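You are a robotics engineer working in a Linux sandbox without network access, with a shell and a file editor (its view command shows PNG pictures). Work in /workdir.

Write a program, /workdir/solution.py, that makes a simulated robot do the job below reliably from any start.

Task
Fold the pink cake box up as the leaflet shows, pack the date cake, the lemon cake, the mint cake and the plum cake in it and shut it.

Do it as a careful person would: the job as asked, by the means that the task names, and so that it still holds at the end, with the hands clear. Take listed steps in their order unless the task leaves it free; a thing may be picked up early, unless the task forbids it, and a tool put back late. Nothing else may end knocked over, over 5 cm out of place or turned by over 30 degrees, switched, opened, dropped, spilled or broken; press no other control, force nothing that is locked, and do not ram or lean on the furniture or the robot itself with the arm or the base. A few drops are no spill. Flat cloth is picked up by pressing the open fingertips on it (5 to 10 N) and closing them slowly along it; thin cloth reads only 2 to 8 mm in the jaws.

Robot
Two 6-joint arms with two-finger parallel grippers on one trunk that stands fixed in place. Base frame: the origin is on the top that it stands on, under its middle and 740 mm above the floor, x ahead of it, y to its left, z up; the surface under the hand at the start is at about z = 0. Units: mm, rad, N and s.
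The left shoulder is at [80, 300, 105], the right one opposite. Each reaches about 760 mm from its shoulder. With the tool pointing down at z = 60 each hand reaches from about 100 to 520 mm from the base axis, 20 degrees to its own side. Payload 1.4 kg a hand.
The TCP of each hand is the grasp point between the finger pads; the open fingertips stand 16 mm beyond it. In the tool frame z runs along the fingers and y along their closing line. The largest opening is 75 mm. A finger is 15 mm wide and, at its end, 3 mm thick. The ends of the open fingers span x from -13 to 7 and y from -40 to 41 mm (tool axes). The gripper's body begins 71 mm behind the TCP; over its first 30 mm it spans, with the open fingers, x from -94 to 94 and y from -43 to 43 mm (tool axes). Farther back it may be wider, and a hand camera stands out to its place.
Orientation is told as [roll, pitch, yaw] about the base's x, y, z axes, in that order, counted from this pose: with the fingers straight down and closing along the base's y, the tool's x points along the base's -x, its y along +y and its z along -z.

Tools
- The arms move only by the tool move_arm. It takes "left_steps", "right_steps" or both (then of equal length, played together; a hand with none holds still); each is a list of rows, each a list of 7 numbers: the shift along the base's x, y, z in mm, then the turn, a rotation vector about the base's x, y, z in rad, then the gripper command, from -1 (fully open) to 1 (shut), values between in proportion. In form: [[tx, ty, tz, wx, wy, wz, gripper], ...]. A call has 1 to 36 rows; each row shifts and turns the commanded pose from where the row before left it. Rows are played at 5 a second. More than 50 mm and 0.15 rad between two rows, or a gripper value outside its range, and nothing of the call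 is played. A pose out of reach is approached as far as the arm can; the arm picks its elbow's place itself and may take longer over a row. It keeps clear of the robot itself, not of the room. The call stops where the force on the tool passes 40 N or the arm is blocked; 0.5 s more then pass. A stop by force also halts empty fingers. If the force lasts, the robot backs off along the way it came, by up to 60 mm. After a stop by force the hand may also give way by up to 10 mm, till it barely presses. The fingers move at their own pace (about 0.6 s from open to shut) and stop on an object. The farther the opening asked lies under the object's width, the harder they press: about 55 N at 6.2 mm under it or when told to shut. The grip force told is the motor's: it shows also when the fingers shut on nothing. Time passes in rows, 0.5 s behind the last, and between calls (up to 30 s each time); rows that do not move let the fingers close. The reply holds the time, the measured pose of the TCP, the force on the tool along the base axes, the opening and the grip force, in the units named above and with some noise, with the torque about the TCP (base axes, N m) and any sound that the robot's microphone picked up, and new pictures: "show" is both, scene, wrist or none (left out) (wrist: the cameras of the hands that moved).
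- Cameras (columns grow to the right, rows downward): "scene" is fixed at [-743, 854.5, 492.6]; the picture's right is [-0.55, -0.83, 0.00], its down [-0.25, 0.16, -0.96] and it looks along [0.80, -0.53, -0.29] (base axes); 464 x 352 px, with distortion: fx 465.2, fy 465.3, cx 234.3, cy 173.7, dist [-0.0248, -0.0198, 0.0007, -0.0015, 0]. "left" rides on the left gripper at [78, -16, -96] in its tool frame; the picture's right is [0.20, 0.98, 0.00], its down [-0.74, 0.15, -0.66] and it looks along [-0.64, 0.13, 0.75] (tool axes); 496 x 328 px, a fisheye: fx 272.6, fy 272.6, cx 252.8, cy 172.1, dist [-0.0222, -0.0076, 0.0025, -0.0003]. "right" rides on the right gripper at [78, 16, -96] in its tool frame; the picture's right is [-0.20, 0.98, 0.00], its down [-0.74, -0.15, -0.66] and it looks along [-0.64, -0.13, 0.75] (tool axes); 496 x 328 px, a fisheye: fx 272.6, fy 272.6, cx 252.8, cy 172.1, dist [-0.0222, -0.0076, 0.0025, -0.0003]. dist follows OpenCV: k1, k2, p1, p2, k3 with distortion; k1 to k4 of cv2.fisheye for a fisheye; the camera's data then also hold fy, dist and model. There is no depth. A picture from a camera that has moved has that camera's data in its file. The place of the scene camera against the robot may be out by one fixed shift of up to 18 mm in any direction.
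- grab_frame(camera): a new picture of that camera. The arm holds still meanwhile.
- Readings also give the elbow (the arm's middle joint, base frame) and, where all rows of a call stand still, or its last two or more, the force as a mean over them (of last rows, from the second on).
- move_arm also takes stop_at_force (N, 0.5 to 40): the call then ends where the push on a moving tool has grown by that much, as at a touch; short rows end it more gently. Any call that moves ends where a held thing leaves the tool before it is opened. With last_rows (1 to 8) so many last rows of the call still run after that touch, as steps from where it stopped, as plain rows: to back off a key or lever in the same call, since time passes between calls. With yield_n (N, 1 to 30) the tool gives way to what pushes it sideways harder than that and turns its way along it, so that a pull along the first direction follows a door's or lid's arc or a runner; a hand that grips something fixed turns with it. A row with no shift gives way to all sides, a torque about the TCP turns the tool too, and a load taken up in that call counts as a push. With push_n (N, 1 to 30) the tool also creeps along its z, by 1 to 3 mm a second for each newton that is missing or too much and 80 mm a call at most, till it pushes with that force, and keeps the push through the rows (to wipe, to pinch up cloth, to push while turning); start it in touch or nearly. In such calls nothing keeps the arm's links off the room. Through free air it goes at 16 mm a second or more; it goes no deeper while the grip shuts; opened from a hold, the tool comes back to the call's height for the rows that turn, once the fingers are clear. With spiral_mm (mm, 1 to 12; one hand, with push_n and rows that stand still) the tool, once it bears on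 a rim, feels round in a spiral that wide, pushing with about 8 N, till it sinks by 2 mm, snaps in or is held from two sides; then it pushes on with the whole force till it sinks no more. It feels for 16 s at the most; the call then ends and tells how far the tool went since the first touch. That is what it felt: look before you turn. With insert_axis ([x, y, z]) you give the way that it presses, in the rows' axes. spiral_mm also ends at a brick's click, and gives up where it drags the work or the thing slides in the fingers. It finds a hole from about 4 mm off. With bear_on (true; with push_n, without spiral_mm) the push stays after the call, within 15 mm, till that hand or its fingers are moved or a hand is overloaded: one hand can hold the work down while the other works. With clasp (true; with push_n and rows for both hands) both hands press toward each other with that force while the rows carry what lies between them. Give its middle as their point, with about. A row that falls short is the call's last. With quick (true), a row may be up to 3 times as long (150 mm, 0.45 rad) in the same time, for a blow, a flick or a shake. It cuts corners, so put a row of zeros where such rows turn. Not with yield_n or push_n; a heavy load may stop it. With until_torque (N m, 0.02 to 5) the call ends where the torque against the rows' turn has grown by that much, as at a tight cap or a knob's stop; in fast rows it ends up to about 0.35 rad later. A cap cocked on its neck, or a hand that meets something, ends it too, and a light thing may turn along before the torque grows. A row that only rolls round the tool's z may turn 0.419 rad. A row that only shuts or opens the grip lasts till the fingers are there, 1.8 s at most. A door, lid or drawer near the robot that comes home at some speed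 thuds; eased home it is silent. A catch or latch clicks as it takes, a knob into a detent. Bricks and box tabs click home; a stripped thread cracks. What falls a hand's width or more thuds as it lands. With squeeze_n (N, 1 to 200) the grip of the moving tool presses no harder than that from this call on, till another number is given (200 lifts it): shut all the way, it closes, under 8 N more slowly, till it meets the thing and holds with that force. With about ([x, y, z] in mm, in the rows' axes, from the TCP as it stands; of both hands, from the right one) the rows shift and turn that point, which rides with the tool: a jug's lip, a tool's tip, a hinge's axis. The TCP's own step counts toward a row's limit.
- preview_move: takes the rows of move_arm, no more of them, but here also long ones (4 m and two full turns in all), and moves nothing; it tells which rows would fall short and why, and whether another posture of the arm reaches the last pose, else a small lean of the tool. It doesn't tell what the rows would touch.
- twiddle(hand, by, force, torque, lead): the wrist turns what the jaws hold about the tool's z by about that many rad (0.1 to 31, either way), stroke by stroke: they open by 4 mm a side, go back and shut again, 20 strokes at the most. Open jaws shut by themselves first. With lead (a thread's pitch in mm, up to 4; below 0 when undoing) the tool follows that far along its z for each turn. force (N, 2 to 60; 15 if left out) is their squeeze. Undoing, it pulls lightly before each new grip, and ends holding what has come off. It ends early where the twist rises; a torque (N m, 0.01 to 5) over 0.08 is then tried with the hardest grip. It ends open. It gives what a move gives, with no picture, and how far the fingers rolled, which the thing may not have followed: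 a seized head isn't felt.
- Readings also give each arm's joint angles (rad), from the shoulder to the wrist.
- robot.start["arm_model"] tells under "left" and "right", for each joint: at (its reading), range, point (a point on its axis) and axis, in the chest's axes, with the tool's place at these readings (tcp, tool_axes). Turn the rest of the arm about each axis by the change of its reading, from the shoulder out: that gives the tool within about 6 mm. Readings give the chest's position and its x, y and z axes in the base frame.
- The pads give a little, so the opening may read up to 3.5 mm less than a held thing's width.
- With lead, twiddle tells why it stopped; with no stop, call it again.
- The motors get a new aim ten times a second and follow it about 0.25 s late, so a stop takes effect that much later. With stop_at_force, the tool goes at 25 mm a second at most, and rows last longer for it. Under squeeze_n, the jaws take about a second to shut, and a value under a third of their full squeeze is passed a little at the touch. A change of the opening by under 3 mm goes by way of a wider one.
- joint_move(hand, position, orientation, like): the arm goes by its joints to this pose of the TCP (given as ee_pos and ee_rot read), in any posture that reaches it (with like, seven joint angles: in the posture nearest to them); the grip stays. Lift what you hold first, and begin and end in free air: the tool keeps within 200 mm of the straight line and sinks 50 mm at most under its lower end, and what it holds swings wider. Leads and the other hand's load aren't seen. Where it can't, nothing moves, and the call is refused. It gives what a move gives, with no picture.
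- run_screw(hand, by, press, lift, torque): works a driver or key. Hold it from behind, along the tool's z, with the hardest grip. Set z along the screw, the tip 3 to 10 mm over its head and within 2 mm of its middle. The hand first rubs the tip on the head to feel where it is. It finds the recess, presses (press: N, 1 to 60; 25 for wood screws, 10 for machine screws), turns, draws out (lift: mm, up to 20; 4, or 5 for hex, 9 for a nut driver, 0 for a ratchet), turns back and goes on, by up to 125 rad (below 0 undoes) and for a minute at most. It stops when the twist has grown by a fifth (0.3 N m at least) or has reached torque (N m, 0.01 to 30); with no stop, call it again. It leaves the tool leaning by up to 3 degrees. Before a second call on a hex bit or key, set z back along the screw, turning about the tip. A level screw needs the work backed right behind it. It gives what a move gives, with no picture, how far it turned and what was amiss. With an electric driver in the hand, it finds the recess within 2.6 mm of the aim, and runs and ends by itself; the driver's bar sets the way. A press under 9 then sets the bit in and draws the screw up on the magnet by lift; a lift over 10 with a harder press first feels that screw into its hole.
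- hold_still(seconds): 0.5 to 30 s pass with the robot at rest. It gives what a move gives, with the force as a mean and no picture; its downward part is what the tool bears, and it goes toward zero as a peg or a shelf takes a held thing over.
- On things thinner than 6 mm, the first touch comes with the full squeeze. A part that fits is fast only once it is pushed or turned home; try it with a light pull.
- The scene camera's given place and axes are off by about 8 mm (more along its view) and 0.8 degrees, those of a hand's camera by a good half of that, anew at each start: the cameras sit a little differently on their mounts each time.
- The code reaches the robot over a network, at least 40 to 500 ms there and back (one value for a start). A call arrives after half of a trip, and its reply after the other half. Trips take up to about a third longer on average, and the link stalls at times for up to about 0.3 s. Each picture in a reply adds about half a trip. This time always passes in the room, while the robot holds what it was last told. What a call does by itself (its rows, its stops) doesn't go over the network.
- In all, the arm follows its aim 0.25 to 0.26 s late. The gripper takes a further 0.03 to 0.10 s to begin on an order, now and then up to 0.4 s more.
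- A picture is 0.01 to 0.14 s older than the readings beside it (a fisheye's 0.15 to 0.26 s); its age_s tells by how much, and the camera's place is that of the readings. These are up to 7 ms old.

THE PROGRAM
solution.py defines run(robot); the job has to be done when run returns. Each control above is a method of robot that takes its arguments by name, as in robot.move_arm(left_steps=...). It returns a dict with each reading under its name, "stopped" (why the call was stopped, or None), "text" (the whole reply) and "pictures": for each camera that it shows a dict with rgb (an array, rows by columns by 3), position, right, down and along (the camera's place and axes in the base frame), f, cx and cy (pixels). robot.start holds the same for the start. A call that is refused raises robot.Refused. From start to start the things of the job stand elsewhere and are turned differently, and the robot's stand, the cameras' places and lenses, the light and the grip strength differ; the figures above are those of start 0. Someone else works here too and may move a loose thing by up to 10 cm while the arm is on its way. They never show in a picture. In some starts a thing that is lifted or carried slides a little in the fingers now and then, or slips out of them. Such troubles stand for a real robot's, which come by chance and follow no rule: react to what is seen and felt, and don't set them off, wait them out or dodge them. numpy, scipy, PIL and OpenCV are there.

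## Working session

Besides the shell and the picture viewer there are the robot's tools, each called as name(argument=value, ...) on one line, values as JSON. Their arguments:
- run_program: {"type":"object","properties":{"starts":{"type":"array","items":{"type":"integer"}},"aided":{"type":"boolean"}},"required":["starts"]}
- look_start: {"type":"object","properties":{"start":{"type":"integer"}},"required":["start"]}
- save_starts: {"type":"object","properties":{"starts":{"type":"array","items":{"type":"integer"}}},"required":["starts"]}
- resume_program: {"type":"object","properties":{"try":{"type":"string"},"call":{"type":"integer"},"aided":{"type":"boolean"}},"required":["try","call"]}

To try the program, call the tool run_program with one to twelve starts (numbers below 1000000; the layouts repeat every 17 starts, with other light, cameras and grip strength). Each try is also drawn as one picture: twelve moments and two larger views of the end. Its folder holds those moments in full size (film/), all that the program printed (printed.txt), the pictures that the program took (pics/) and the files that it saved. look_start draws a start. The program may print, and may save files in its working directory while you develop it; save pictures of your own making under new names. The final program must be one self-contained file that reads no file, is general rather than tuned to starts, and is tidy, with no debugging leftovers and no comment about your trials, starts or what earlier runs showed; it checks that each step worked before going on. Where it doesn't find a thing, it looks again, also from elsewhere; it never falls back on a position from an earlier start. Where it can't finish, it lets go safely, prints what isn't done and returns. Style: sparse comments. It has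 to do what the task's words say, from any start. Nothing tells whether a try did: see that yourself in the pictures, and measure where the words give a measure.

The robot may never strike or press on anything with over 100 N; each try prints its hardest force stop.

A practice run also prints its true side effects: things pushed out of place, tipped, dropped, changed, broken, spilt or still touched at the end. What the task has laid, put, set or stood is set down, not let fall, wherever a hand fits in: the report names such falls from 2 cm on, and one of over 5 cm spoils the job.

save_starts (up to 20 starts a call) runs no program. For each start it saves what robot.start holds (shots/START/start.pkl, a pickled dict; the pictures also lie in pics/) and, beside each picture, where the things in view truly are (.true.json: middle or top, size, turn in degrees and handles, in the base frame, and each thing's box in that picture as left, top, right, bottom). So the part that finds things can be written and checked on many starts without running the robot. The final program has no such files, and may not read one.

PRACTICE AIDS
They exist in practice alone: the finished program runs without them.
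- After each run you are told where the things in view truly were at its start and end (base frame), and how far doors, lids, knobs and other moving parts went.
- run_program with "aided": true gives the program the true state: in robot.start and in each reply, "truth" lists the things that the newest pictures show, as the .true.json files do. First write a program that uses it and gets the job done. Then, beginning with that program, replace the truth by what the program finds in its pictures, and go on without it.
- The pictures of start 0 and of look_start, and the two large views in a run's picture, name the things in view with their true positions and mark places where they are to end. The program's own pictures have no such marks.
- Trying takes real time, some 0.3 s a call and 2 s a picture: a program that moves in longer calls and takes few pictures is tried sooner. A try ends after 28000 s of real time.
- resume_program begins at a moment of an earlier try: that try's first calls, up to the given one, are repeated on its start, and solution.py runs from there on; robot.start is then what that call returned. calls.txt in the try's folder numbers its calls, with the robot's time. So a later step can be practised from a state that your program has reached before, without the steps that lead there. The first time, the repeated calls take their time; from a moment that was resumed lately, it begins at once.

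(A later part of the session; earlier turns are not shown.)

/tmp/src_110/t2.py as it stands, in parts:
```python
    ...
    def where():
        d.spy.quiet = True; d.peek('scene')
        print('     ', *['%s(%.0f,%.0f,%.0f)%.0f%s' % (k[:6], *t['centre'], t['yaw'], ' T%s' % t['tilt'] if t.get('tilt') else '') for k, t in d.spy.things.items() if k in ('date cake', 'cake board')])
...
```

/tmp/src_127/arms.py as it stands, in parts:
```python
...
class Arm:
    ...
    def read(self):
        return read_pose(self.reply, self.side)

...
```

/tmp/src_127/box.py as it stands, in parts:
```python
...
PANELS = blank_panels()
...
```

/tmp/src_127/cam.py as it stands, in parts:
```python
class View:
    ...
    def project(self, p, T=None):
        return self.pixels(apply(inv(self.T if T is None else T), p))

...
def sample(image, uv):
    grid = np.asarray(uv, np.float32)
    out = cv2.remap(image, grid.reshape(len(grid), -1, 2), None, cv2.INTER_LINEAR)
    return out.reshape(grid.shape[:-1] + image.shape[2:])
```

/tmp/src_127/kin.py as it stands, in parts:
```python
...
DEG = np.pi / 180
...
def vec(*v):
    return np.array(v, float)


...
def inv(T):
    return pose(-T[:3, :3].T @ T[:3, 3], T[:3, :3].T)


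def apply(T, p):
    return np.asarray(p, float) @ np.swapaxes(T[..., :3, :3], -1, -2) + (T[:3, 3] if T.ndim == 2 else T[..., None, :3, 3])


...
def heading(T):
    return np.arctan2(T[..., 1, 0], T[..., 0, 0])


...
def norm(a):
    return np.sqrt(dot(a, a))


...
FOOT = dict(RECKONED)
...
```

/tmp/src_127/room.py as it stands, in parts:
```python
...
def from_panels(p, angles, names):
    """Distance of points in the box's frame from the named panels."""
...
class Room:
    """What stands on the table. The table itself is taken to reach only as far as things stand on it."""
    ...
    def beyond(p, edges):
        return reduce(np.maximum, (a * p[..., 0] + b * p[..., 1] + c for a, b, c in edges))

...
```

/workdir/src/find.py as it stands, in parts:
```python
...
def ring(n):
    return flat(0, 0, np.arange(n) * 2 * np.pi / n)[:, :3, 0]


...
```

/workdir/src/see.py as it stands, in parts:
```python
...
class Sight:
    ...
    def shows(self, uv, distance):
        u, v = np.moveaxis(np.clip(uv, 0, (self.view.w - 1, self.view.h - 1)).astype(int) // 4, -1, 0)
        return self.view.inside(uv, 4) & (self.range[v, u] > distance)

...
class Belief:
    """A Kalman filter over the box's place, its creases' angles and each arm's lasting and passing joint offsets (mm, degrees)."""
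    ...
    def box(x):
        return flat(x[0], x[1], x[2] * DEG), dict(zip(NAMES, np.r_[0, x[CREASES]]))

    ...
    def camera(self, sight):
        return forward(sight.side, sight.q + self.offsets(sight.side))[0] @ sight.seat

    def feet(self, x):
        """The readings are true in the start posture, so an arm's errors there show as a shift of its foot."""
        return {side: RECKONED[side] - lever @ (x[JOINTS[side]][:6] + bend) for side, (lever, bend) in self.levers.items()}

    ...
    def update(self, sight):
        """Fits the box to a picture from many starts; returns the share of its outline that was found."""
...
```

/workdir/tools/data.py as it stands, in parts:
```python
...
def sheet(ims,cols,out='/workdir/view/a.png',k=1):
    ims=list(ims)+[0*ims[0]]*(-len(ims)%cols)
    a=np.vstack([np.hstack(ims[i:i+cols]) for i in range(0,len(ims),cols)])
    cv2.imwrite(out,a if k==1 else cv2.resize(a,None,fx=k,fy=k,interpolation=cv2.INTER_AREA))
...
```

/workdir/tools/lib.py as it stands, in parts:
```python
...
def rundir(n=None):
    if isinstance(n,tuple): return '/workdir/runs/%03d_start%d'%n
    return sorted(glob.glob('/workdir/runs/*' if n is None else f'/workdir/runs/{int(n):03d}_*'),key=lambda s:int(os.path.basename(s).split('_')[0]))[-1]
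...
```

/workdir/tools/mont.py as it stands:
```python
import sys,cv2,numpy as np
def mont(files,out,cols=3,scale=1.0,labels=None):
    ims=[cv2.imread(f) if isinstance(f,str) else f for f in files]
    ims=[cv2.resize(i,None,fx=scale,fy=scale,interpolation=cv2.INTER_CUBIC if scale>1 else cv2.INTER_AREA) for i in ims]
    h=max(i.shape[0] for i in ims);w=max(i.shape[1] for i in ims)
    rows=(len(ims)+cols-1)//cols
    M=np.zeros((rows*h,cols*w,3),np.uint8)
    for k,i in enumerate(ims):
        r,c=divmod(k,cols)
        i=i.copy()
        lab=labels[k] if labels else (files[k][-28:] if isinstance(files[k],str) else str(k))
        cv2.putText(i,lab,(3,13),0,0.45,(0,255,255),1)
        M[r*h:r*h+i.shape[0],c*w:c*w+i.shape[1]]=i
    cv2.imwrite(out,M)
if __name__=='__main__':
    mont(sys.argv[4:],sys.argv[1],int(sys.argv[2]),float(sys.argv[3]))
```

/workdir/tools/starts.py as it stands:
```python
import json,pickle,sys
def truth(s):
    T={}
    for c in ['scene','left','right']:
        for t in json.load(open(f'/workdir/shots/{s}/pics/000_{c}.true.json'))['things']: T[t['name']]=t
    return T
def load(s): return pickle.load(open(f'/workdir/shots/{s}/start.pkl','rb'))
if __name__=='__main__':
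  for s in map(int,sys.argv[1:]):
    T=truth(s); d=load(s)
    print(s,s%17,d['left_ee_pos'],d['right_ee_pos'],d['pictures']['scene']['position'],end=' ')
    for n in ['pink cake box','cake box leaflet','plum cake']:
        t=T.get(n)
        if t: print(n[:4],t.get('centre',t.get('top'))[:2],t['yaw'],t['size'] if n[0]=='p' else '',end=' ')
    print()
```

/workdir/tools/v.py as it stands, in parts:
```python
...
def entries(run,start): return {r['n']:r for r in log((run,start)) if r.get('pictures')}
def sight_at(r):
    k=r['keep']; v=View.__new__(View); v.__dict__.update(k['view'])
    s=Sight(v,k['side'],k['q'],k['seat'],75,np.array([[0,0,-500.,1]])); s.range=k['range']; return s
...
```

```bash
cd /workdir; cat src/hands.py src/survey.py
```

```text
class Hands:
    """Both arms at the table: getting about, holding the box down and sliding it to where a task can be done."""

    def __init__(self, robot):
        self.robot, self.rng = robot, np.random.default_rng(0)
        self.belief = Belief({side: inverse(side, read_pose(robot.start, side), RECKONED)[0] for side in SIGN})
        self.arms = {side: Arm(robot, side, self.belief) for side in SIGN}
        for side, arm in self.arms.items():
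            arm.other = self.arms[OTHER[side]]
        self.room = self.holding = None
        self.setbacks = 0

    @property
    def B(self):
        return self.belief.box(self.belief.x)[0]

    @property
    def angles(self):
        return self.belief.box(self.belief.x)[1]

    def sight(self, arm, q, view=None):
        balls = np.vstack([np.c_[spheres(arm.other.side, arm.other.q, arm.other.opening), RADII], STAND_BALLS])
        balls[:, :3] = apply(inv(forward(arm.side, q + self.belief.offsets(arm.side))[0] @ arm.seat), balls[:, :3])
        return Sight(view or arm.view, arm.side, q, arm.seat, arm.opening, balls)

    def snap(self, arm):
        time.sleep(0.5)
        arm.view = View(arm.heard(self.robot.grab_frame(camera=arm.side))['pictures'][arm.side])
        return self.sight(arm, arm.bent(arm.view.T @ inv(arm.mount)))

    def outlooks(self, arm, target, heights=(65, 190)):
        """Free postures in which the hand's camera sees the target past the fingers, the nearest first."""
        spots = self.rng.uniform((-280, -280, heights[0]), (280, 280, heights[1]), (150, 40, 3)) + target * (1, 1, 0)
        T = np.concatenate([pointing(arm.side, p, *self.rng.uniform((-20, -30, -105), (45, 30, 105))) for p in spots])
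        q, reach = inverse(arm.side, T)
        C = T @ arm.seat
        u, v = arm.view.pixels(dot(np.swapaxes(C[:, :3, :3], 1, 2), (target - C[:, :3, 3])[:, None])).T
        q = q[(reach > 0.1) & (np.abs(u / arm.view.w - 0.5) < 0.3) & (np.abs(v / arm.view.h - 0.25) < 0.13)]
        q = q[self.clearance(arm.side, q, arm.opening) > 25]
        return q[np.argsort(norm((q - arm.q) * JOINT_SWEEP))]

    def look_at(self, arm, target, heights=(65, 190)):
        """Brings a camera over a point, with no panel in between."""
        q = self.outlooks(arm, target, heights)[:150]
        if not len(q):
            raise Trouble(f'the {arm.side} hand finds no place to look from')
        rays = (forward(arm.side, q)[0] @ arm.seat)[:, :3, 3] - target
        line = apply(inv(self.B), target + np.linspace(0.1, 1, 25)[:, None, None] * rays)
        hidden = from_panels(line, self.angles, raised_panels(self.angles)).min(0) < 12
        cost = 500 * hidden + 2 * norm(rays[:, :2]) + norm(rays) + norm((q - arm.q) * JOINT_SWEEP) / 3
        self.travel(arm, q[cost.argmin()], WIDE)

    def see(self, arm, *names):
        """Looks until the box's place and the named creases are known; returns whether the hand had to move for it."""
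        for attempt in range(6):
            sight = self.snap(arm)
            if self.belief.update(sight) < FOUND:
                self.belief.stir(min(6 * 2.5 ** attempt, 40), creases=3 * attempt)
                if attempt:
                    places = seeds(self.B[:3, 3], 140, 20, heading(self.B) / DEG + np.arange(-36, 37, 12))
                    self.belief.suspect(locate('box', [sight], self.belief, places, (15, 15, 0, 0.1))[0])
            elif self.belief.haze(sight, names) < 1 + attempt / 3:
                self.belief.suspects.clear()
                return attempt > 0
            name = max(names, key=self.belief.doubt, default='base')
            postures = self.outlooks(arm, apply(self.B @ panel_frames(self.angles)[name], vec(*np.mean(PANELS[name][3], 0), 0)))[:30]
            if len(postures):
                cost = [self.belief.promise(self.sight(arm, q - self.belief.offsets(arm.side)), names) for q in postures]
                self.travel(arm, postures[np.argmin(cost + norm((postures - arm.q) * JOINT_SWEEP) / 1500)], arm.at['opening'])
        raise Trouble('the box is not seen plainly')

    def gaps(self, side, q, opening, avoid=None):
        P, other = spheres(side, q, opening), self.arms[OTHER[side]]
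        P[..., :FINGERS, 2] -= 10 * self.arms[side].laden
        avoid = spheres(other.side, other.q, other.opening) if avoid is None else avoid
        box = (from_panels(apply(inv(self.B), P), self.angles, raised_panels(self.angles)) - RADII).min(-1)
        tucked = norm((P[..., :-10, :] - FOOT[side])[..., :2]).min(-1) - 20
        return np.stack([*self.room.gaps(P), np.minimum(box + 5, 99), tucked, between_arms(P, avoid)], -1)

    def clearance(self, side, q, opening, avoid=None):
        return self.gaps(side, q, opening, avoid).min(-1)

    def travel(self, arm, goal, opening):
        def gaps(q):
            return np.concatenate([self.gaps(arm.side, q, max(opening, arm.opening)), *(norm((q - bar) * JOINT_SWEEP)[..., None] / 6 for bar in barred)], -1)

        barred, press = [], Way(points=[arm.other.at])
        for attempt in range(5):
            route, lack = find_route(gaps, arm.q, goal, self.rng)
            try:
                if lack < 6 + 3 * attempt:
                    return arm.swing(route[1:], opening)
            except (Barred, Blocked) as error:
                if isinstance(error, Barred):
                    arm.regain()
                elif self.holding is arm.other:
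                    arm.other.follow(press)
                if norm((goal - arm.q) * JOINT_SWEEP) < 30:
                    return
                barred.append(arm.q)
                with suppress(Barred, Blocked):
                    arm.swing([route[from_segment(arm.q, route[:-1], route[1:]).argmin()]], opening)
        raise Trouble(f'the {arm.side} arm finds no free route')

    def approach(self, arm, way):
        w = way.points[0]
        q = inverse(arm.side, tool_pose(w))[0]
        if norm((q - arm.q) * JOINT_SWEEP) > 20:
            self.travel(arm, q, 0 if w['shut'] else w['opening'])

    def park(self, arm, avoid=None):
        spots = [FOOT[arm.side] + (r * np.cos(az), r * np.sin(az), z) for az in np.arange(-2.2, 2.3, 0.2) for r in (170, 240, 330) for z in (-15, 30)]
        q, reach = inverse(arm.side, np.concatenate([pointing(arm.side, np.array(spots), 10, 0, roll) for roll in (0, 80, -80)]))
        q = q[reach > 0.05]
        worth = 20 * np.minimum(self.clearance(arm.side, q, arm.opening, avoid), 45) - norm((q - arm.q) * JOINT_SWEEP)
        self.travel(arm, q[worth.argmax()], arm.at['opening'])

    def clear_for(self, side, way):
        """Takes the other arm out of the way."""
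        arm = self.arms[OTHER[side]]
        q = np.vstack([inverse(side, way.keys().poses())[0], self.arms[side].q])
        avoid = spheres(side, np.vstack([q, (q[0] + q[-1]) / 2]), WIDE)
        if between_arms(spheres(arm.side, arm.q, arm.opening), avoid) < 40:
            self.park(arm, avoid)

    def retreat(self, arm, opening, height=63):
        """Takes the load off a hand and draws it up, slanting away from whatever is near."""
        tip, start = arm.tip(arm.at['finger']), Way(points=[arm.at])
        slants = [slant + more * Z for more in (0, 45) for slant in (0 * Z, *(20 * ring(8)), *(45 * ring(8)))]
        ways = [start[:].to(force=0.7 * arm.at['force'] * Z).to().to(opening=opening, shut=False).to(tip + slant + max(height - tip[2], 10) * Z, speed=30)[1:] for slant in slants]
        q, reach = inverse(arm.side, np.array([way.poses()[-1] for way in ways]))
        worth = np.minimum(np.minimum(self.clearance(arm.side, q, opening), 200 * reach), 25) - norm(np.array(slants)) / 5
        for k in np.argsort(-worth)[:4]:
            try:
                return arm.follow(ways[k])
            except Trouble:
                ways = [way[-1:] for way in ways]

    def insist(self, arm, way, **options):
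        """Follows a way to its end, although card that yields in the jaws counts as lost and stops both arms."""
        press = Way(points=[arm.other.at])
        for _ in range(8):
            try:
                return arm.follow(way, **options)
            except Slip:
                way = arm.rest
                if self.holding:
                    arm.other.follow(press)

    def let_go(self):
        if self.holding:
            arm, self.holding = self.holding, None
            self.retreat(arm, 0)

    def hold(self, arm, T, press):
        tip = apply(T, TIP)
        way = Way(T[:3, :3]).to(tip + 60 * Z).to(tip + 8 * Z).to(tip, -2 * Z).to(force=press * Z).to(force=self.B[:3, :3] @ press)
        self.clear_for(arm.side, way)
        self.approach(arm, way)
        self.holding = arm
        try:
            arm.follow(way)
        except Barred:
            if arm.force[2] > 0.8 * press[2]:
                raise

    def arrive(self, arm, way):
        """Goes to where a way in the box's frame begins and looks; returns whether the box still lies where it did."""
        B = self.B
        self.approach(arm, way.placed(B))
        self.belief.stir(3)
        strayed = self.see(arm)
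        if apart(B, self.B, 150) < 22:
            if strayed:
                self.approach(arm, way.placed(self.B))
            return True

    def arrange(self, task):
        """A plan for the task; the box is first slid to another place if it cannot be done where it lies."""
        self.let_go()
        for way in task.ways:
            way.cost += self.rng.uniform(0, 2 * min(self.setbacks, 4))
        for attempt in range(5):
            plan = plan_at(self.room, self.B, task)
            if plan.score >= 9 + 4 * min(self.setbacks, 2) - 4 * attempt:
                return plan
            better = plan_elsewhere(self.room, self.B, task, self.rng, self.angles)
            if better.score > plan.score + 3:
                move = plan_slide(self.room, self.B, better.B, self.angles)
                arm = self.arms[move.side]
                self.clear_for(arm.side, move.way)
                way = move.way.placed(inv(self.B))
                if self.arrive(arm, way):
                    arm.follow(way.placed(self.B))
                    self.belief.stir(9, move.B, 2)
                    self.see(arm)
            elif plan.way:
                return plan
        raise Stuck('no place was found where both hands reach the box')

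    def begin(self, task):
        """Brings both hands into place for a task; returns the working arm and the style of its way."""
        for _ in range(4):
            plan = self.arrange(task)
            arm = self.arms[plan.side]
            if plan.hold is None:
                self.clear_for(plan.side, plan.way.placed(self.B))
            else:
                self.hold(arm.other, plan.hold, task.press)
            if self.arrive(arm, plan.way):
                return arm, plan.way.style
        raise Trouble('the box does not stay in place')


LOOKOUT = vec(0, 0, 0.97, 1.5, np.pi / 2, 0)
# turn of the arm toward the other one, roll of the hand
LOOKS = [((0, 1.75), (0, 0), (0.87, 0), (0.87, -1.75), (0.25, -1.75)), ((0.55, -0.9), (0.45, 0), (0.6, 1.75), (0.25, 0.9))]


def find_blank(sights, belief):
    def fit(B):
        trial = Belief(belief.starts)
        trial.stir(0, B)
        return np.mean([trial.update(sights[k]) for k in np.argsort(-shares)[:2]]), B

    B, shares = locate('box', sights, belief, seeds(200 * X, 560, 40, range(0, 360, 12)), (20, 20, 0, 0.1))
    share, B = max(fit(B), fit(B @ flat(-151.5, 0, np.pi)), key=lambda pair: pair[0])
    if share < 0.7:
        raise Trouble('the box was not found')
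    belief.stir(0, B)
    counts = np.array([len(belief.slopes(sight, belief.x)[1]) for sight in sights])
    for k in np.argsort(-counts)[:sum(counts > 40)]:
        belief.update(sights[k])


def table_round(board, sights, belief):
    """Points round the board that lie well within the bare table seen there."""
    p = apply(board, ring(24) * np.arange(125, 291, 15)[:, None, None])
    bare = np.zeros(p.shape[:2], bool)
    for sight in sights:
        C = belief.camera(sight)
        uv = sight.view.project(p, C)
        shown = sight.shows(uv, norm(p - C[:3, 3])) & (norm(p - C[:3, 3]) < 2.4 * C[2, 3])
        if shown[0].sum() > 7:
            light = sample(np.log(sight.rgb + 6), uv)
            light -= np.median(light[0, shown[0]], 0)
            bare |= shown & (np.ptp(light, axis=-1) < 0.15) & (np.abs(light.mean(-1)) < 0.4)
    return p[:-3][np.logical_and.accumulate(bare)[3:]]


def find_things(sights, belief, things=None):
    things = dict(things or {name: locate(name, sights, belief, seeds(300 * X, 750, step, turns), (15, 15, 0, 0.1))[0]
                             for name, step, turns in (('leaflet', 30, range(0, 360, 10)), ('board', 20, range(0, 90, 15)))})
    for name in 'leaflet', 'board':
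        places = seeds(things[name][:3, 3], 260, 10, heading(things[name]) / DEG + vec(-4, 0, 4))
        things[name], shares = locate(name, sights, belief, places, (8, 8, 0, 0.04))
        if shares.sum() < 0.4:
            raise Trouble(f'the {name} was not found')
    for name in FLAVOURS:
        things[name] = locate(name, sights, belief, seeds(apply(things['board'], BOARD * Z), 100, 10, (0, 45)), (6, 6, 0, 0.3))[0]
    return dict(things, table=table_round(things['board'], sights, belief))


class Survey(Hands):
    def survey(self):
        """Looks round from above all that stands on the table, then at the box from near, which also tells each arm's errors."""
        hands = np.vstack([arm.tip() + 40 * CORNERS for arm in self.arms.values()])
        lookouts, sights = {arm: np.r_[arm.q[0], LOOKOUT[1:]] for arm in self.arms.values()}, []
        for arm, q in lookouts.items():
            arm.swing([q], WIDE)
        for looks in LOOKS:
            for arm, q in lookouts.items():
                shots = []
                for turn, roll in looks:
                    arm.swing([q + (turn, 0, 0, 0, 0, roll)], WIDE)
                    shots.append(self.snap(arm))
                arm.seat = camera_seat([shot.view for shot in shots], arm.mount)
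                sights += [self.sight(arm, shot.q, shot.view) for shot in shots]
            try:
                find_blank(sights, self.belief)
                things = find_things(sights, self.belief)
                break
            except Trouble:
                if looks is LOOKS[-1]:
                    raise
        self.room = Room(things, self.belief, hands)
        for arm in self.arms.values():
            with suppress(Trouble):
                self.travel(arm.other, lookouts[arm.other], WIDE)
            for x in 60, -150:
                with suppress(Trouble):
                    self.look_at(arm, apply(self.B, x * X))
                    sights.append(self.snap(arm))
                    self.belief.update(sights[-1])
        self.room = Room(find_things(sights, self.belief, things), self.belief, hands)
```

```bash
cd /workdir; cat tools/lib.py | head -60; cat > /tmp/e9.py <<'E'
exec(open('/workdir/tools/lib.py').read())
import pickle,glob
m=pickle.load(open('/workdir/runs/131_start183/marks.pkl','rb'))
k=sorted(m)[0]; mm=pickle.loads(m[k]); r=mm['own']['room']
print(r['table'].round(2)); print('leaflet',r['leaflet'][:2,3],heading(r['leaflet'])/DEG,'board',r['board'][:2,3]); print(mm['B'][:2,3],heading(mm['B'])/DEG)
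for p in [(316,143),(303,134)]: print(Room.beyond(vec(*p,0),r['table']))
E
python3 /tmp/e9.py
```

```text
import sys,pickle,glob,json,os
sys.path.insert(0,'/workdir/tools')
from mont import mont
import starts
for _f in open('/workdir/src/LIB').read().split(): exec(compile(open(f'/workdir/src/{_f}.py').read(),_f+'.py','exec'))
_bi=Belief.__init__
def _init(b,st=None):
    _bi(b,st or {h:vec(0,.435,1.292,1.421,1.564,0) for h in SIGN})
    if st is None: b.levers={h:(0*a,c) for h,(a,c) in b.levers.items()}
Belief.__init__=_init
np.set_printoptions(precision=2,suppress=True,linewidth=170)
def rundir(n=None):
    if isinstance(n,tuple): return '/workdir/runs/%03d_start%d'%n
    return sorted(glob.glob('/workdir/runs/*' if n is None else f'/workdir/runs/{int(n):03d}_*'),key=lambda s:int(os.path.basename(s).split('_')[0]))[-1]
def log(n=None): return pickle.load(open(rundir(n)+'/log.pkl','rb'))
def bgr(a): return np.ascontiguousarray(a[...,::-1])
LEAF={6:(560,-160,175),13:(220,-560,120),15:(675,-134,174)}
def layout(s):
    T=starts.truth(s); t=T['pink cake box']; B=flat(*t['centre'][:2],(t['yaw']-90)*DEG)
    t=T.get('cake box leaflet'); l=(*t['centre'][:2],t['yaw']) if t else LEAF[s]
    c=np.array([T[n+' cake']['centre'] for n in('date','lemon','mint','plum')]); m=c.mean(0); v=c[0]-m
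    b=Belief(); b.stir(0,B)
    d=starts.load(s); hands=np.vstack([vec(*d[h+'_ee_pos'])+40*CORNERS for h in SIGN])
    things={n:pose(9*Z)@flat(*T[n+' cake']['centre'][:2],T[n+' cake']['yaw']*DEG) for n in FLAVOURS}
    return Room(dict(things,table=np.zeros((0,3)),leaflet=flat(l[0],l[1],l[2]*DEG),board=flat(m[0],m[1],np.arctan2(v[1],v[0])+np.pi/4)),b,hands),B
ALL=[0,1,2,20,4,5,6,7,8,9,10,11,12,13,14,15,16]
def xyh(B): return '(%d,%d,%d)'%(B[0,3],B[1,3],heading(B)/DEG)

def why(room, side, B, way):
    """the limiting terms of ease for one way"""
    keys=way.keys(); T=B@keys.poses(); op=keys.openings(); F=np.array([w['force'] for w in keys.points])@B[:3,:3].T
    q,reach=inverse(side,T); tips=T[:,:3,3]+T[:,:3,:3]@TIP; J=jacobian(side,q,tips)[...,:3]; bend=dot(J,F[:,None])/STIFFNESS
    P=spheres(side,q,op); lim=np.minimum(q-Q_LO,Q_HI-q)
    return dict(reach=round(200*reach.min()),joint=int(lim.min(0).argmin()),jl=round(200*lim.min()),leaf=round((from_leaflet(P,room.leaflet)-8-RADII).min()),room=np.min(room.gaps(P,True),-1).round(),defl=round(3*(98-norm((J*bend[...,None]).sum(-2))).min()))
FOLDED=dict({n:0 for n in PANELS},**{n:90 for n in('side+','side-','fear+','fear-','bear+','bear-','front','top','inner')})
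FLAPPED=dict(FOLDED,**{'wing+':75,'wing-':75,'tuck':88})
[[  -0.88   -0.48 -171.59]
 [   0.27   -0.96 -823.86]
 [  -0.97    0.26  -67.31]
 [  -0.      1.   -355.69]
 [   0.81    0.59 -403.56]
 [   0.75    0.66 -337.29]
 [  -1.     -0.    -55.  ]
 [  -0.98   -0.17  -63.68]
 [   0.87   -0.49 -928.87]
 [   0.7    -0.71 -906.19]]
leaflet [ 221.2  -558.72] 118.43416080861729 board [ 574.2  -459.11]
[ 282. -128.] -64.0
-6.0718876383432985
-21.768025619246885
```

View /workdir/runs/131_start183/film.png

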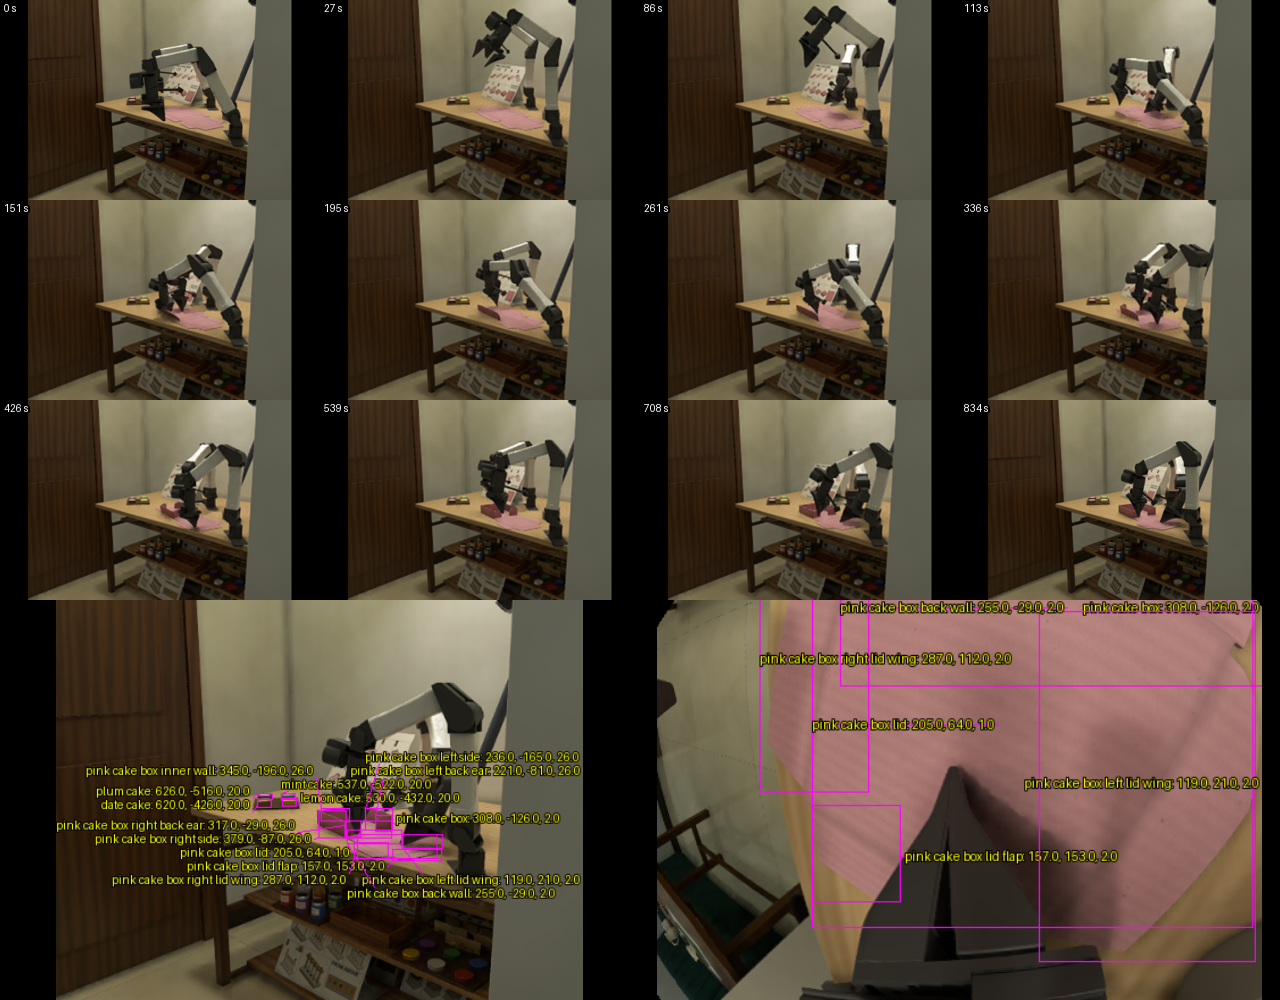

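```bash
cd /workdir; cat /tmp/c1.py; cat /tmp/e1.py; grep -n "UNREAD_GIVE" src/kin.py
```

```text
exec(open('/workdir/tools/lib.py').read())
r,s,a,b=map(int,sys.argv[1:5])
for e in log((r,s)):
    if a<=e['n']<=b and e['call']=='move_arm':
        h='left' if 'left_steps' in e['kw'] else 'right'; T=read_pose(e,h); rows=np.array(e['kw'][h+'_steps'])
        print(e['n'],h[0],len(rows),'cmd',rows[:,:3].sum(0).round(),'tip',apply(T,TIP).round(),'tilt %.0f'%(np.arccos(-T[2,2])/DEG),'F',np.round(e[h+'_ft_force']),'q',inverse(h,T,RECKONED)[0].round(2),(e['stopped'] or '')[:40])
        if e['stopped'] and len(sys.argv)>5: print(np.cumsum(rows[:,:3],0).round())
import glob,re,collections
st=collections.defaultdict(list)
for d in sorted(glob.glob('runs/1[12]?_start*')):
    L=[l for l in open(d+'/printed.txt') if l.strip()]
    for i,l in enumerate(L):
        m=re.match(r'  plan pry \S+ (\S+) (\w+) z\[(.*?)\] x\[(.*?)\] (\d+)',l)
        if not m: continue
        z=[float(v) for v in m[3].split()]; x=[float(v) for v in m[4].split()]
        j=i+1; looks=[]; name=None; last=None
        while j<len(L) and not re.match(r'  plan| again|DONE|  TROUBLE|  slide',L[j]):
            k=re.search(r'#(\d+) see.* (side[+-]|front|wing[+-]|tuck) (-?\d+)\(',L[j])
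            ks=re.findall(r'(side[+-]|front|wing[+-]|tuck) (-?\d+)\([+-]\d+~(\d+)',L[j])
            if k and ks:
                n=int(k[1])
                if name is None: name=max(ks,key=lambda a:int(a[2]))[0]
                v=[int(a[1]) for a in ks if a[0]==name]
                if v:
                    if last is None or n-last>3: looks.append(v[0])
                    last=n
            j+=1
        if name:
            flip=x[0]>0; pitch=round(z[0]*(1 if flip else -1),1)
            st[(name.rstrip('+-'),pitch,z[1])].append((d[5:].replace('start',''),looks))
for k in sorted(st):
    v=st[k]; bad=[(a,b) for a,b in v if len(b)>1]
    print(k,len(v),'bad',bad[:9])
102:UNREAD_GIVE = 0.115
166:    return jacobian(side, q, apply(forward(side, q)[0], vec(-40, 0, -125)))[:, 2] * -14 * UNREAD_GIVE / STIFFNESS
```

```bash
cd /workdir; cat src/cam.py; ls runs | grep -E '^1(2[0-9]|3)' | tr '\n' ' '; cat tools/v.py
```

```text
class View:
    """One picture with its lens and the camera's place as read."""

    def __init__(self, pic):
        self.rgb = np.asarray(pic['rgb'])
        self.h, self.w = self.rgb.shape[:2]
        self.f = vec(pic['f'], pic.get('fy', pic['f']))
        self.c = vec(pic['cx'], pic['cy'])
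        self.fisheye = pic.get('model') == 'fisheye'
        self.k = np.array(pic.get('dist', np.zeros(5)), float)
        u, _, vt = np.linalg.svd(np.column_stack([pic['right'], pic['down'], pic['along']]))
        self.T = pose(pic['position'], u @ vt)

    def _bend(self, x, y):
        k, r2 = self.k, x * x + y * y
        gain = 1 + r2 * (k[0] + r2 * (k[1] + r2 * k[4]))
        return (x * gain + 2 * k[2] * x * y + k[3] * (r2 + 2 * x * x),
                y * gain + k[2] * (r2 + 2 * y * y) + 2 * k[3] * x * y)

    def _gain(self, angle):
        k, a2 = self.k, angle * angle
        return 1 + a2 * (k[0] + a2 * (k[1] + a2 * (k[2] + a2 * k[3])))

    def pixels(self, p):
        """Pixels of points given in the camera's frame; far outside the picture where unseen."""
        x, y, z = np.moveaxis(np.asarray(p, float), -1, 0)
        r = np.hypot(x, y) + 1e-9
        angle = np.arctan2(r, z)
        if self.fisheye:
            s = angle * self._gain(angle) / r
            uv = np.stack([x * s, y * s], -1)
        else:
            z = np.maximum(z, 1e-3)
            uv = np.stack(self._bend(x / z, y / z), -1)
        return np.where((angle < (1.5 if self.fisheye else 0.95))[..., None], uv * self.f + self.c, -1e4)

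    def project(self, p, T=None):
        return self.pixels(apply(inv(self.T if T is None else T), p))

    def rays(self, uv):
        u, v = np.moveaxis((np.asarray(uv, float) - self.c) / self.f, -1, 0)
        if self.fisheye:
            angle = r = np.hypot(u, v) + 1e-9
            for _ in range(5):
                angle = r / self._gain(angle)
            return np.stack([u / r * np.sin(angle), v / r * np.sin(angle), np.cos(angle)], -1)
        x, y = u, v
        for _ in range(5):
            bx, by = self._bend(x, y)
            x, y = x + u - bx, y + v - by
        d = np.stack([x, y, np.ones_like(x)], -1)
        return d / np.linalg.norm(d, axis=-1, keepdims=True)

    def on_level(self, uv, z, T=None):
        T = self.T if T is None else T
        d = self.rays(uv) @ T[:3, :3].T
        return T[:3, 3] + d * ((z - T[2, 3]) / np.minimum(d[..., 2:], -1e-3))

    def inside(self, uv, rim=2):
        return (uv[..., 0] > rim) & (uv[..., 0] < self.w - 1 - rim) & (uv[..., 1] > rim) & (uv[..., 1] < self.h - 1 - rim)


def sample(image, uv):
    grid = np.asarray(uv, np.float32)
    out = cv2.remap(image, grid.reshape(len(grid), -1, 2), None, cv2.INTER_LINEAR)
    return out.reshape(grid.shape[:-1] + image.shape[2:])
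120_start0 120_start1 120_start11 120_start12 120_start14 120_start15 120_start16 120_start2 120_start4 120_start7 120_start8 120_start9 122_start0 122_start10 122_start12 122_start13 122_start14 122_start16 122_start2 122_start20 122_start32 122_start33 122_start4 122_start5 123_start15 123_start16 124_start18 124_start23 124_start24 124_start25 124_start26 124_start28 124_start29 124_start30 124_start38 124_start49 124_start50 124_start67 125_start15 125_start16 125_start32 125_start33 126_start15 126_start16 126_start32 126_start33 126_start49 126_start50 127_start34 127_start36 127_start37 127_start39 127_start41 127_start42 127_start44 127_start45 127_start48 127_start55 127_start66 127_start84 128_start41 129_start41 130_start41 131_start170 131_start171 131_start172 131_start174 131_start176 131_start177 131_start179 131_start180 131_start182 131_start183 131_start185 131_start186 """v.py run start n1 n2 ... : pictures with the posterior overlay (n+'p': prior, n+'r': raw)"""
import sys
exec(open('/workdir/tools/kept.py').read())
def entries(run,start): return {r['n']:r for r in log((run,start)) if r.get('pictures')}
def sight_at(r):
    k=r['keep']; v=View.__new__(View); v.__dict__.update(k['view'])
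    s=Sight(v,k['side'],k['q'],k['seat'],75,np.array([[0,0,-500.,1]])); s.range=k['range']; return s
def belief_at(r,which='post'):
    b=Belief(); b.__dict__.update(pickle.loads(r['keep'][which])); FOOT.update(b.feet(b.x)); return b
if __name__=='__main__' and len(sys.argv)>3:
    E=entries(int(sys.argv[1]),int(sys.argv[2])); ims=[]
    for a in sys.argv[3:]:
        r=E[int(a.strip('pr'))]
        if 'keep' in r and 'post' in r['keep'] and a[-1]!='r': ims.append(overlay(sight_at(r),belief_at(r,'prior' if a[-1]=='p' else 'post'),a))
        else:
            im=bgr(list(r['pictures'].values())[0]['rgb']).astype(float); im=cv2.resize(np.clip(im*150/np.percentile(im.max(-1),70),0,255).astype(np.uint8),(496,328)); cv2.putText(im,a,(3,320),0,.42,(0,255,255),1); ims.append(im)
    ims=[cv2.resize(i,(496,328)) for i in ims]
    sheet(ims,min(len(ims),3 if len(ims)!=4 else 2),k=float(os.environ.get('K',1)))
```

```bash
cd /workdir; cat > /tmp/e9.py <<'E'
import sys; args=sys.argv[1:]; sys.argv=sys.argv[:1]
exec(open('/workdir/tools/v.py').read())
ims=[]
for a in args:
    run,st=map(int,a.split('_'))
    E=entries(run,st); m=pickle.load(open(rundir((run,st))+'/marks.pkl','rb')); k=sorted(m)[0]; mm=pickle.loads(m[k]); r=mm['own']['room']
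    b=Belief(); b.__dict__.update(mm['belief']); FOOT.update(b.feet(b.x))
    xs,ys=np.meshgrid(np.arange(900,-200,-3.),np.arange(800,-800,-3.),indexing='ij'); p=np.stack([xs,ys,0*xs],-1)
    acc=np.zeros(p.shape); best=np.full(xs.shape,-1.)
    for n,e in E.items():
        if n<=k and 'keep' in e:
            s=sight_at(e); s.seat=mm['arms'][s.side]['seat']; C=b.camera(s); uv=s.view.project(p,C); d=norm(p-C[:3,3]); ok=s.shows(uv,d)
            w=np.where(ok,C[2,3]/d+C[2,3]/1000,-1); col=sample(s.view.rgb.astype(np.float32),uv); col*=130/np.percentile(s.view.rgb.max(-1),70)
            acc[w>best]=col[w>best]; best=np.maximum(best,w)
    im=np.clip(acc,0,255).astype(np.uint8)[...,::-1].copy(); bd=Room.beyond(p,r['table'])
    im[np.abs(bd)<1.6]=(0,255,0); im[np.abs(bd-25)<1.6]=(0,0,255); cv2.putText(im,a+' L%d'%(st%17),(3,14),0,.45,(0,255,255),1); ims.append(im)
sheet(ims,3 if len(ims)>4 else 2)
E
python3 /tmp/e9.py 131_183 124_30 127_37 131_170 131_171 131_172 131_174 131_176 131_177
```

```text
(no output)
```

View /workdir/view/a.png

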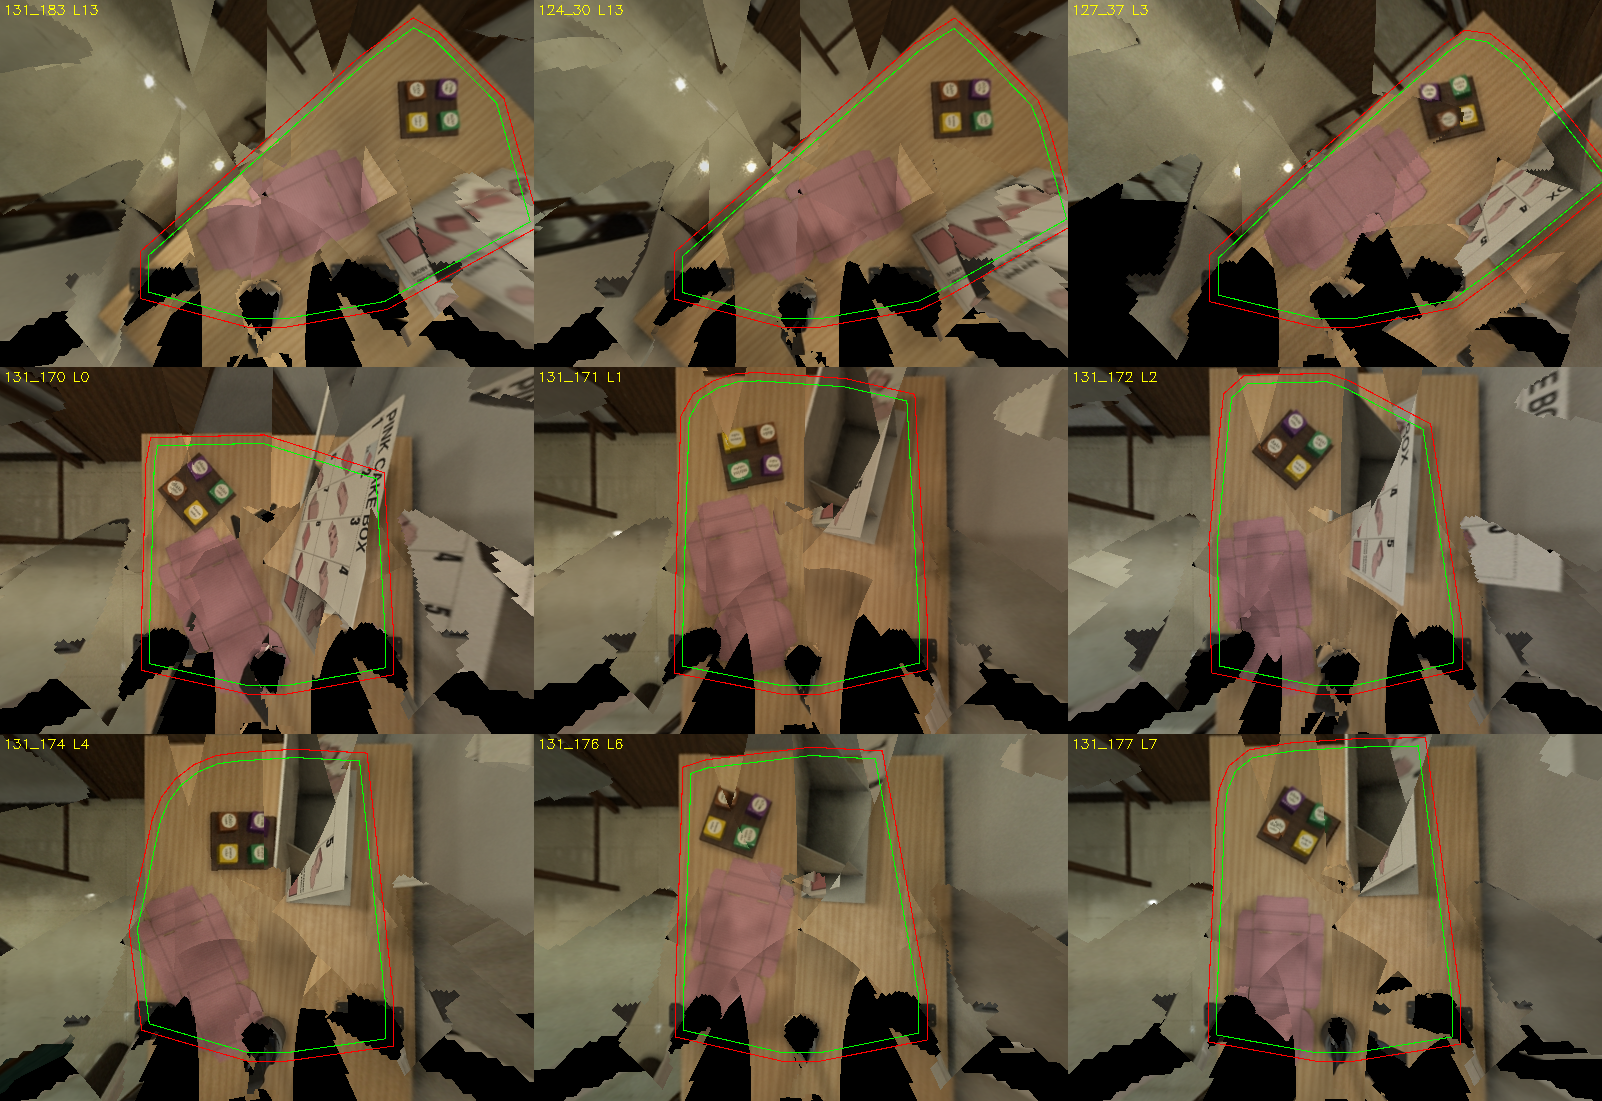

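```bash
cd /workdir; cp -r src /tmp/src_131; cat > /tmp/edge.py <<'E'
def table_edge(hull, sights, belief):
    """The longest straight change of hue near the rim of what stands on the table, as a half plane; the blank is left out."""
    B, angles = belief.box(belief.x)
    p = np.stack(np.meshgrid(*[np.arange(-450, 451, 4)] * 2, [0], indexing='ij'), -1)[:, :, 0] + B[:3, 3]
    slopes, total = 0, 1e-9
    for sight in sights:
        C = belief.camera(sight)
        uv, far = sight.view.project(p, C), norm(p - C[:3, 3])
        hue = sample(np.log(sight.rgb + 6), uv) @ (1, -1, 0)
        weight = sight.shows(uv, far) * (C[2, 3] / far) ** 2 / far
        slopes, total = slopes + weight * np.array(np.gradient(hue)), total + weight
    used = (np.abs(Room.beyond(p, hull)) < 60) & (from_panels(apply(inv(B), p), angles, PANELS) > 8)
    normals, slopes = ring(720)[:, :2], (slopes / total)[:, used]
    votes = np.array([np.histogram(p[used, :2] @ n, 600, (0, 1200), weights=n @ slopes)[0] for n in normals])
    votes = np.abs(cv2.GaussianBlur(votes, (9, 1), 2))
    k, step = np.unravel_index(votes.argmax(), votes.shape)
    return vec(*normals[k], -2 * step - 1), votes.max()
E
cat > /tmp/e10.py <<'E'
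import sys,time; args=sys.argv[1:]; sys.argv=sys.argv[:1]
exec(open('/workdir/tools/v.py').read()); exec(open('/tmp/edge.py').read())
L=sorted([(int(d.split('start')[1])%17,int(d[14:17]),int(d.split('start')[1])) for a in args for d in glob.glob('/workdir/runs/%s_start*'%a)])
for l,run,st in L:
    E=entries(run,st); m=pickle.load(open(rundir((run,st))+'/marks.pkl','rb')); k=sorted(m)[0]; mm=pickle.loads(m[k]); r=mm['own']['room']
    b=Belief(); b.__dict__.update(mm['belief']); FOOT.update(b.feet(b.x)); S=[]
    for n,e in E.items():
        if n<=k and 'keep' in e:
            s=sight_at(e); s.seat=mm['arms'][s.side]['seat']; S.append(s)
    t=time.time(); e,v=table_edge(r['table'],S,b); B=b.box(b.x)[0]
    # in the true frame
    D=mm['B']@inv(B); n=D[:2,:2]@e[:2]; c=e[2]-n@D[:2,3]
    print('L%d'%l,run,st,'dir %.1f d %.0f votes %.1f | true frame dir %.1f at box %.0f'%(np.arctan2(e[1],e[0])/DEG,-e[2],v,np.arctan2(n[1],n[0])/DEG,-(e[:2]@B[:2,3]+e[2])),'%.1fs'%(time.time()-t))
E
python3 /tmp/e10.py 131 127 124
```

```text
L0 127 34 dir 90.0 d 371 votes 1.6 | true frame dir 89.8 at box 220 0.3s
L0 131 170 dir 90.5 d 369 votes 1.4 | true frame dir 90.2 at box 220 0.3s
L1 124 18 dir 90.0 d 369 votes 1.7 | true frame dir 89.8 at box 177 0.3s
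L1 131 171 dir 90.0 d 369 votes 1.9 | true frame dir 89.9 at box 178 0.3s
L2 127 36 dir 91.5 d 359 votes 1.8 | true frame dir 90.5 at box 156 0.3s
L2 131 172 dir 91.0 d 363 votes 1.7 | true frame dir 90.0 at box 157 0.2s
L3 127 37 dir 41.0 d 347 votes 1.4 | true frame dir 41.1 at box 146 0.3sTraceback (most recent call last):
  File "/tmp/e10.py", line 5, in <module>
    E=entries(run,st); m=pickle.load(open(rundir((run,st))+'/marks.pkl','rb')); k=sorted(m)[0]; mm=pickle.loads(m[k]); r=mm['own']['room']
  File "<string>", line 4, in entries
  File "<string>", line 15, in log
FileNotFoundError: [Errno 2] No such file or directory: '/workdir/runs/124_start38/log.pkl'
```

```bash
cd /workdir; sed -i "s#glob.glob('/workdir/runs/%s_start\*'%a)\])#glob.glob('/workdir/runs/%s_start*'%a) if os.path.exists(d+'/log.pkl')])#" /tmp/e10.py; python3 /tmp/e10.py 131 127 124 122 | cut -c1-90; df -h /workdir | tail -1
```

```text
L0 122 0 dir 90.5 d 373 votes 1.5 | true frame dir 90.2 at box 224 0.3s
L0 127 34 dir 90.0 d 371 votes 1.6 | true frame dir 89.8 at box 220 0.3s
L0 131 170 dir 90.5 d 369 votes 1.4 | true frame dir 90.2 at box 220 0.3s
L1 124 18 dir 90.0 d 369 votes 1.7 | true frame dir 89.8 at box 177 0.3s
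L1 131 171 dir 90.0 d 369 votes 1.9 | true frame dir 89.9 at box 178 0.3s
L2 122 2 dir 90.5 d 365 votes 1.6 | true frame dir 89.6 at box 155 0.2s
L2 127 36 dir 91.5 d 359 votes 1.8 | true frame dir 90.5 at box 156 0.2s
L2 131 172 dir 91.0 d 363 votes 1.7 | true frame dir 90.0 at box 157 0.2s
L3 122 20 dir 41.0 d 349 votes 1.4 | true frame dir 40.9 at box 148 0.3s
L3 127 37 dir 41.0 d 347 votes 1.4 | true frame dir 41.1 at box 146 0.3s
L4 122 4 dir 88.5 d 375 votes 0.6 | true frame dir 88.7 at box 145 0.2s
L4 127 55 dir 90.0 d 369 votes 1.6 | true frame dir 90.0 at box 149 0.2s
L4 131 174 dir 90.0 d 367 votes 1.6 | true frame dir 90.0 at box 148 0.2s
L5 122 5 dir 102.5 d 43 votes 1.3 | true frame dir 102.2 at box -65 0.3s
L5 127 39 dir -90.5 d 247 votes 1.2 | true frame dir -91.2 at box 443 0.3s
L6 124 23 dir 89.5 d 369 votes 1.8 | true frame dir 88.7 at box 187 0.3s
L6 131 176 dir 89.5 d 367 votes 2.1 | true frame dir 88.8 at box 187 0.3s
L7 127 41 dir 91.0 d 361 votes 1.6 | true frame dir 91.0 at box 197 0.3s
L7 131 177 dir 91.5 d 359 votes 1.6 | true frame dir 91.2 at box 198 0.3s
L8 124 25 dir 90.5 d 369 votes 1.5 | true frame dir 91.1 at box 163 0.2s
L8 127 42 dir 90.0 d 371 votes 1.6 | true frame dir 91.0 at box 163 0.2s
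L9 124 26 dir 91.0 d 363 votes 2.4 | true frame dir 91.0 at box 228 0.3s
L9 131 179 dir 91.0 d 363 votes 2.1 | true frame dir 91.1 at box 227 0.3s
L10 122 10 dir 90.5 d 365 votes 1.1 | true frame dir 90.8 at box 157 0.3s
L10 127 44 dir 90.5 d 369 votes 1.6 | true frame dir 91.1 at box 159 0.3s
L10 131 180 dir 90.5 d 369 votes 1.7 | true frame dir 91.4 at box 160 0.3s
L11 124 28 dir 89.5 d 369 votes 1.9 | true frame dir 89.8 at box 144 0.2s
L11 127 45 dir 90.0 d 369 votes 2.0 | true frame dir 90.4 at box 145 0.2s
L12 122 12 dir 87.0 d 387 votes 1.3 | true frame dir 86.9 at box 201 0.3s
L12 124 29 dir 88.5 d 375 votes 1.5 | true frame dir 88.4 at box 198 0.3s
L12 131 182 dir 88.5 d 375 votes 1.3 | true frame dir 88.4 at box 198 0.3s
L13 122 13 dir 43.5 d 325 votes 1.4 | true frame dir 43.4 at box 206 0.4s
L13 124 30 dir 43.5 d 325 votes 1.9 | true frame dir 43.7 at box 207 0.3s
L13 131 183 dir 43.5 d 325 votes 1.5 | true frame dir 43.8 at box 206 0.3s
L14 122 14 dir 89.5 d 373 votes 1.3 | true frame dir 90.0 at box 238 0.3s
L14 127 48 dir 89.5 d 375 votes 1.3 | true frame dir 89.9 at box 238 0.3s
L15 122 32 dir 90.0 d 365 votes 2.2 | true frame dir 89.8 at box 158 0.3s
L15 124 49 dir 90.0 d 367 votes 1.9 | true frame dir 89.7 at box 160 0.3s
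L15 127 66 dir 90.0 d 367 votes 1.9 | true frame dir 89.8 at box 160 0.3s
L15 131 185 dir 90.5 d 363 votes 2.2 | true frame dir 90.5 at box 160 0.3s
L16 122 16 dir 91.0 d 359 votes 1.6 | true frame dir 91.2 at box 218 0.3s
L16 122 33 dir 90.0 d 367 votes 1.5 | true frame dir 90.6 at box 219 0.3s
L16 124 50 dir 90.5 d 369 votes 2.0 | true frame dir 91.0 at box 224 0.3s
L16 127 84 dir 90.0 d 371 votes 2.6 | true frame dir 90.7 at box 222 0.3s
L16 131 186 dir 90.0 d 371 votes 2.0 | true frame dir 90.8 at box 222 0.3s
/dev/vda        252G   13G   70G  15% /
```

```bash
cd /workdir; python3 /tmp/e9.py 122_5 127_39 122_4 122_12; grep -n "def ring" -A4 src/kin.py; grep -n "\.table\|\.air\|\['table'\]" src/*.py | cut -c1-170
```

```text
src/cakes.py:54:            from_leaflet(p, room.leaflet), 25 - room.beyond(p, room.table)]
src/cakes.py:145:            around = np.min([from_things(edge) - 15, from_leaflet(edge, room.leaflet) - 30, -30 - room.beyond(edge, room.table)], -1).T
src/plan.py:32:                             np.where(tips[..., 2] < 10, 25 - room.beyond(tips, room.table), np.inf)], (0, -1))
src/room.py:109:        ground = np.vstack([apply(self.leaflet, CORNERS * LEAFLET), apply(self.board, CORNERS * BOARD), apply(blank, CORNERS * 130), things['table'], *fee
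src/room.py:110:        self.table, self.air = (ConvexHull(p[:, :2]).equations for p in (ground, np.vstack([ground, apply(blank, CORNERS * 230), apply(self.board, CORNERS
src/room.py:131:        parts = ((lambda p: from_leaflet(p, self.leaflet) - 10, slice(None)), (lambda p: 55 - self.beyond(p, self.air), slice(None)),
src/room.py:138:        d = np.minimum(np.minimum(from_leaflet(p, self.leaflet) - 4, self.from_goods(p) - 8), 70 - self.beyond(p, self.table))
```

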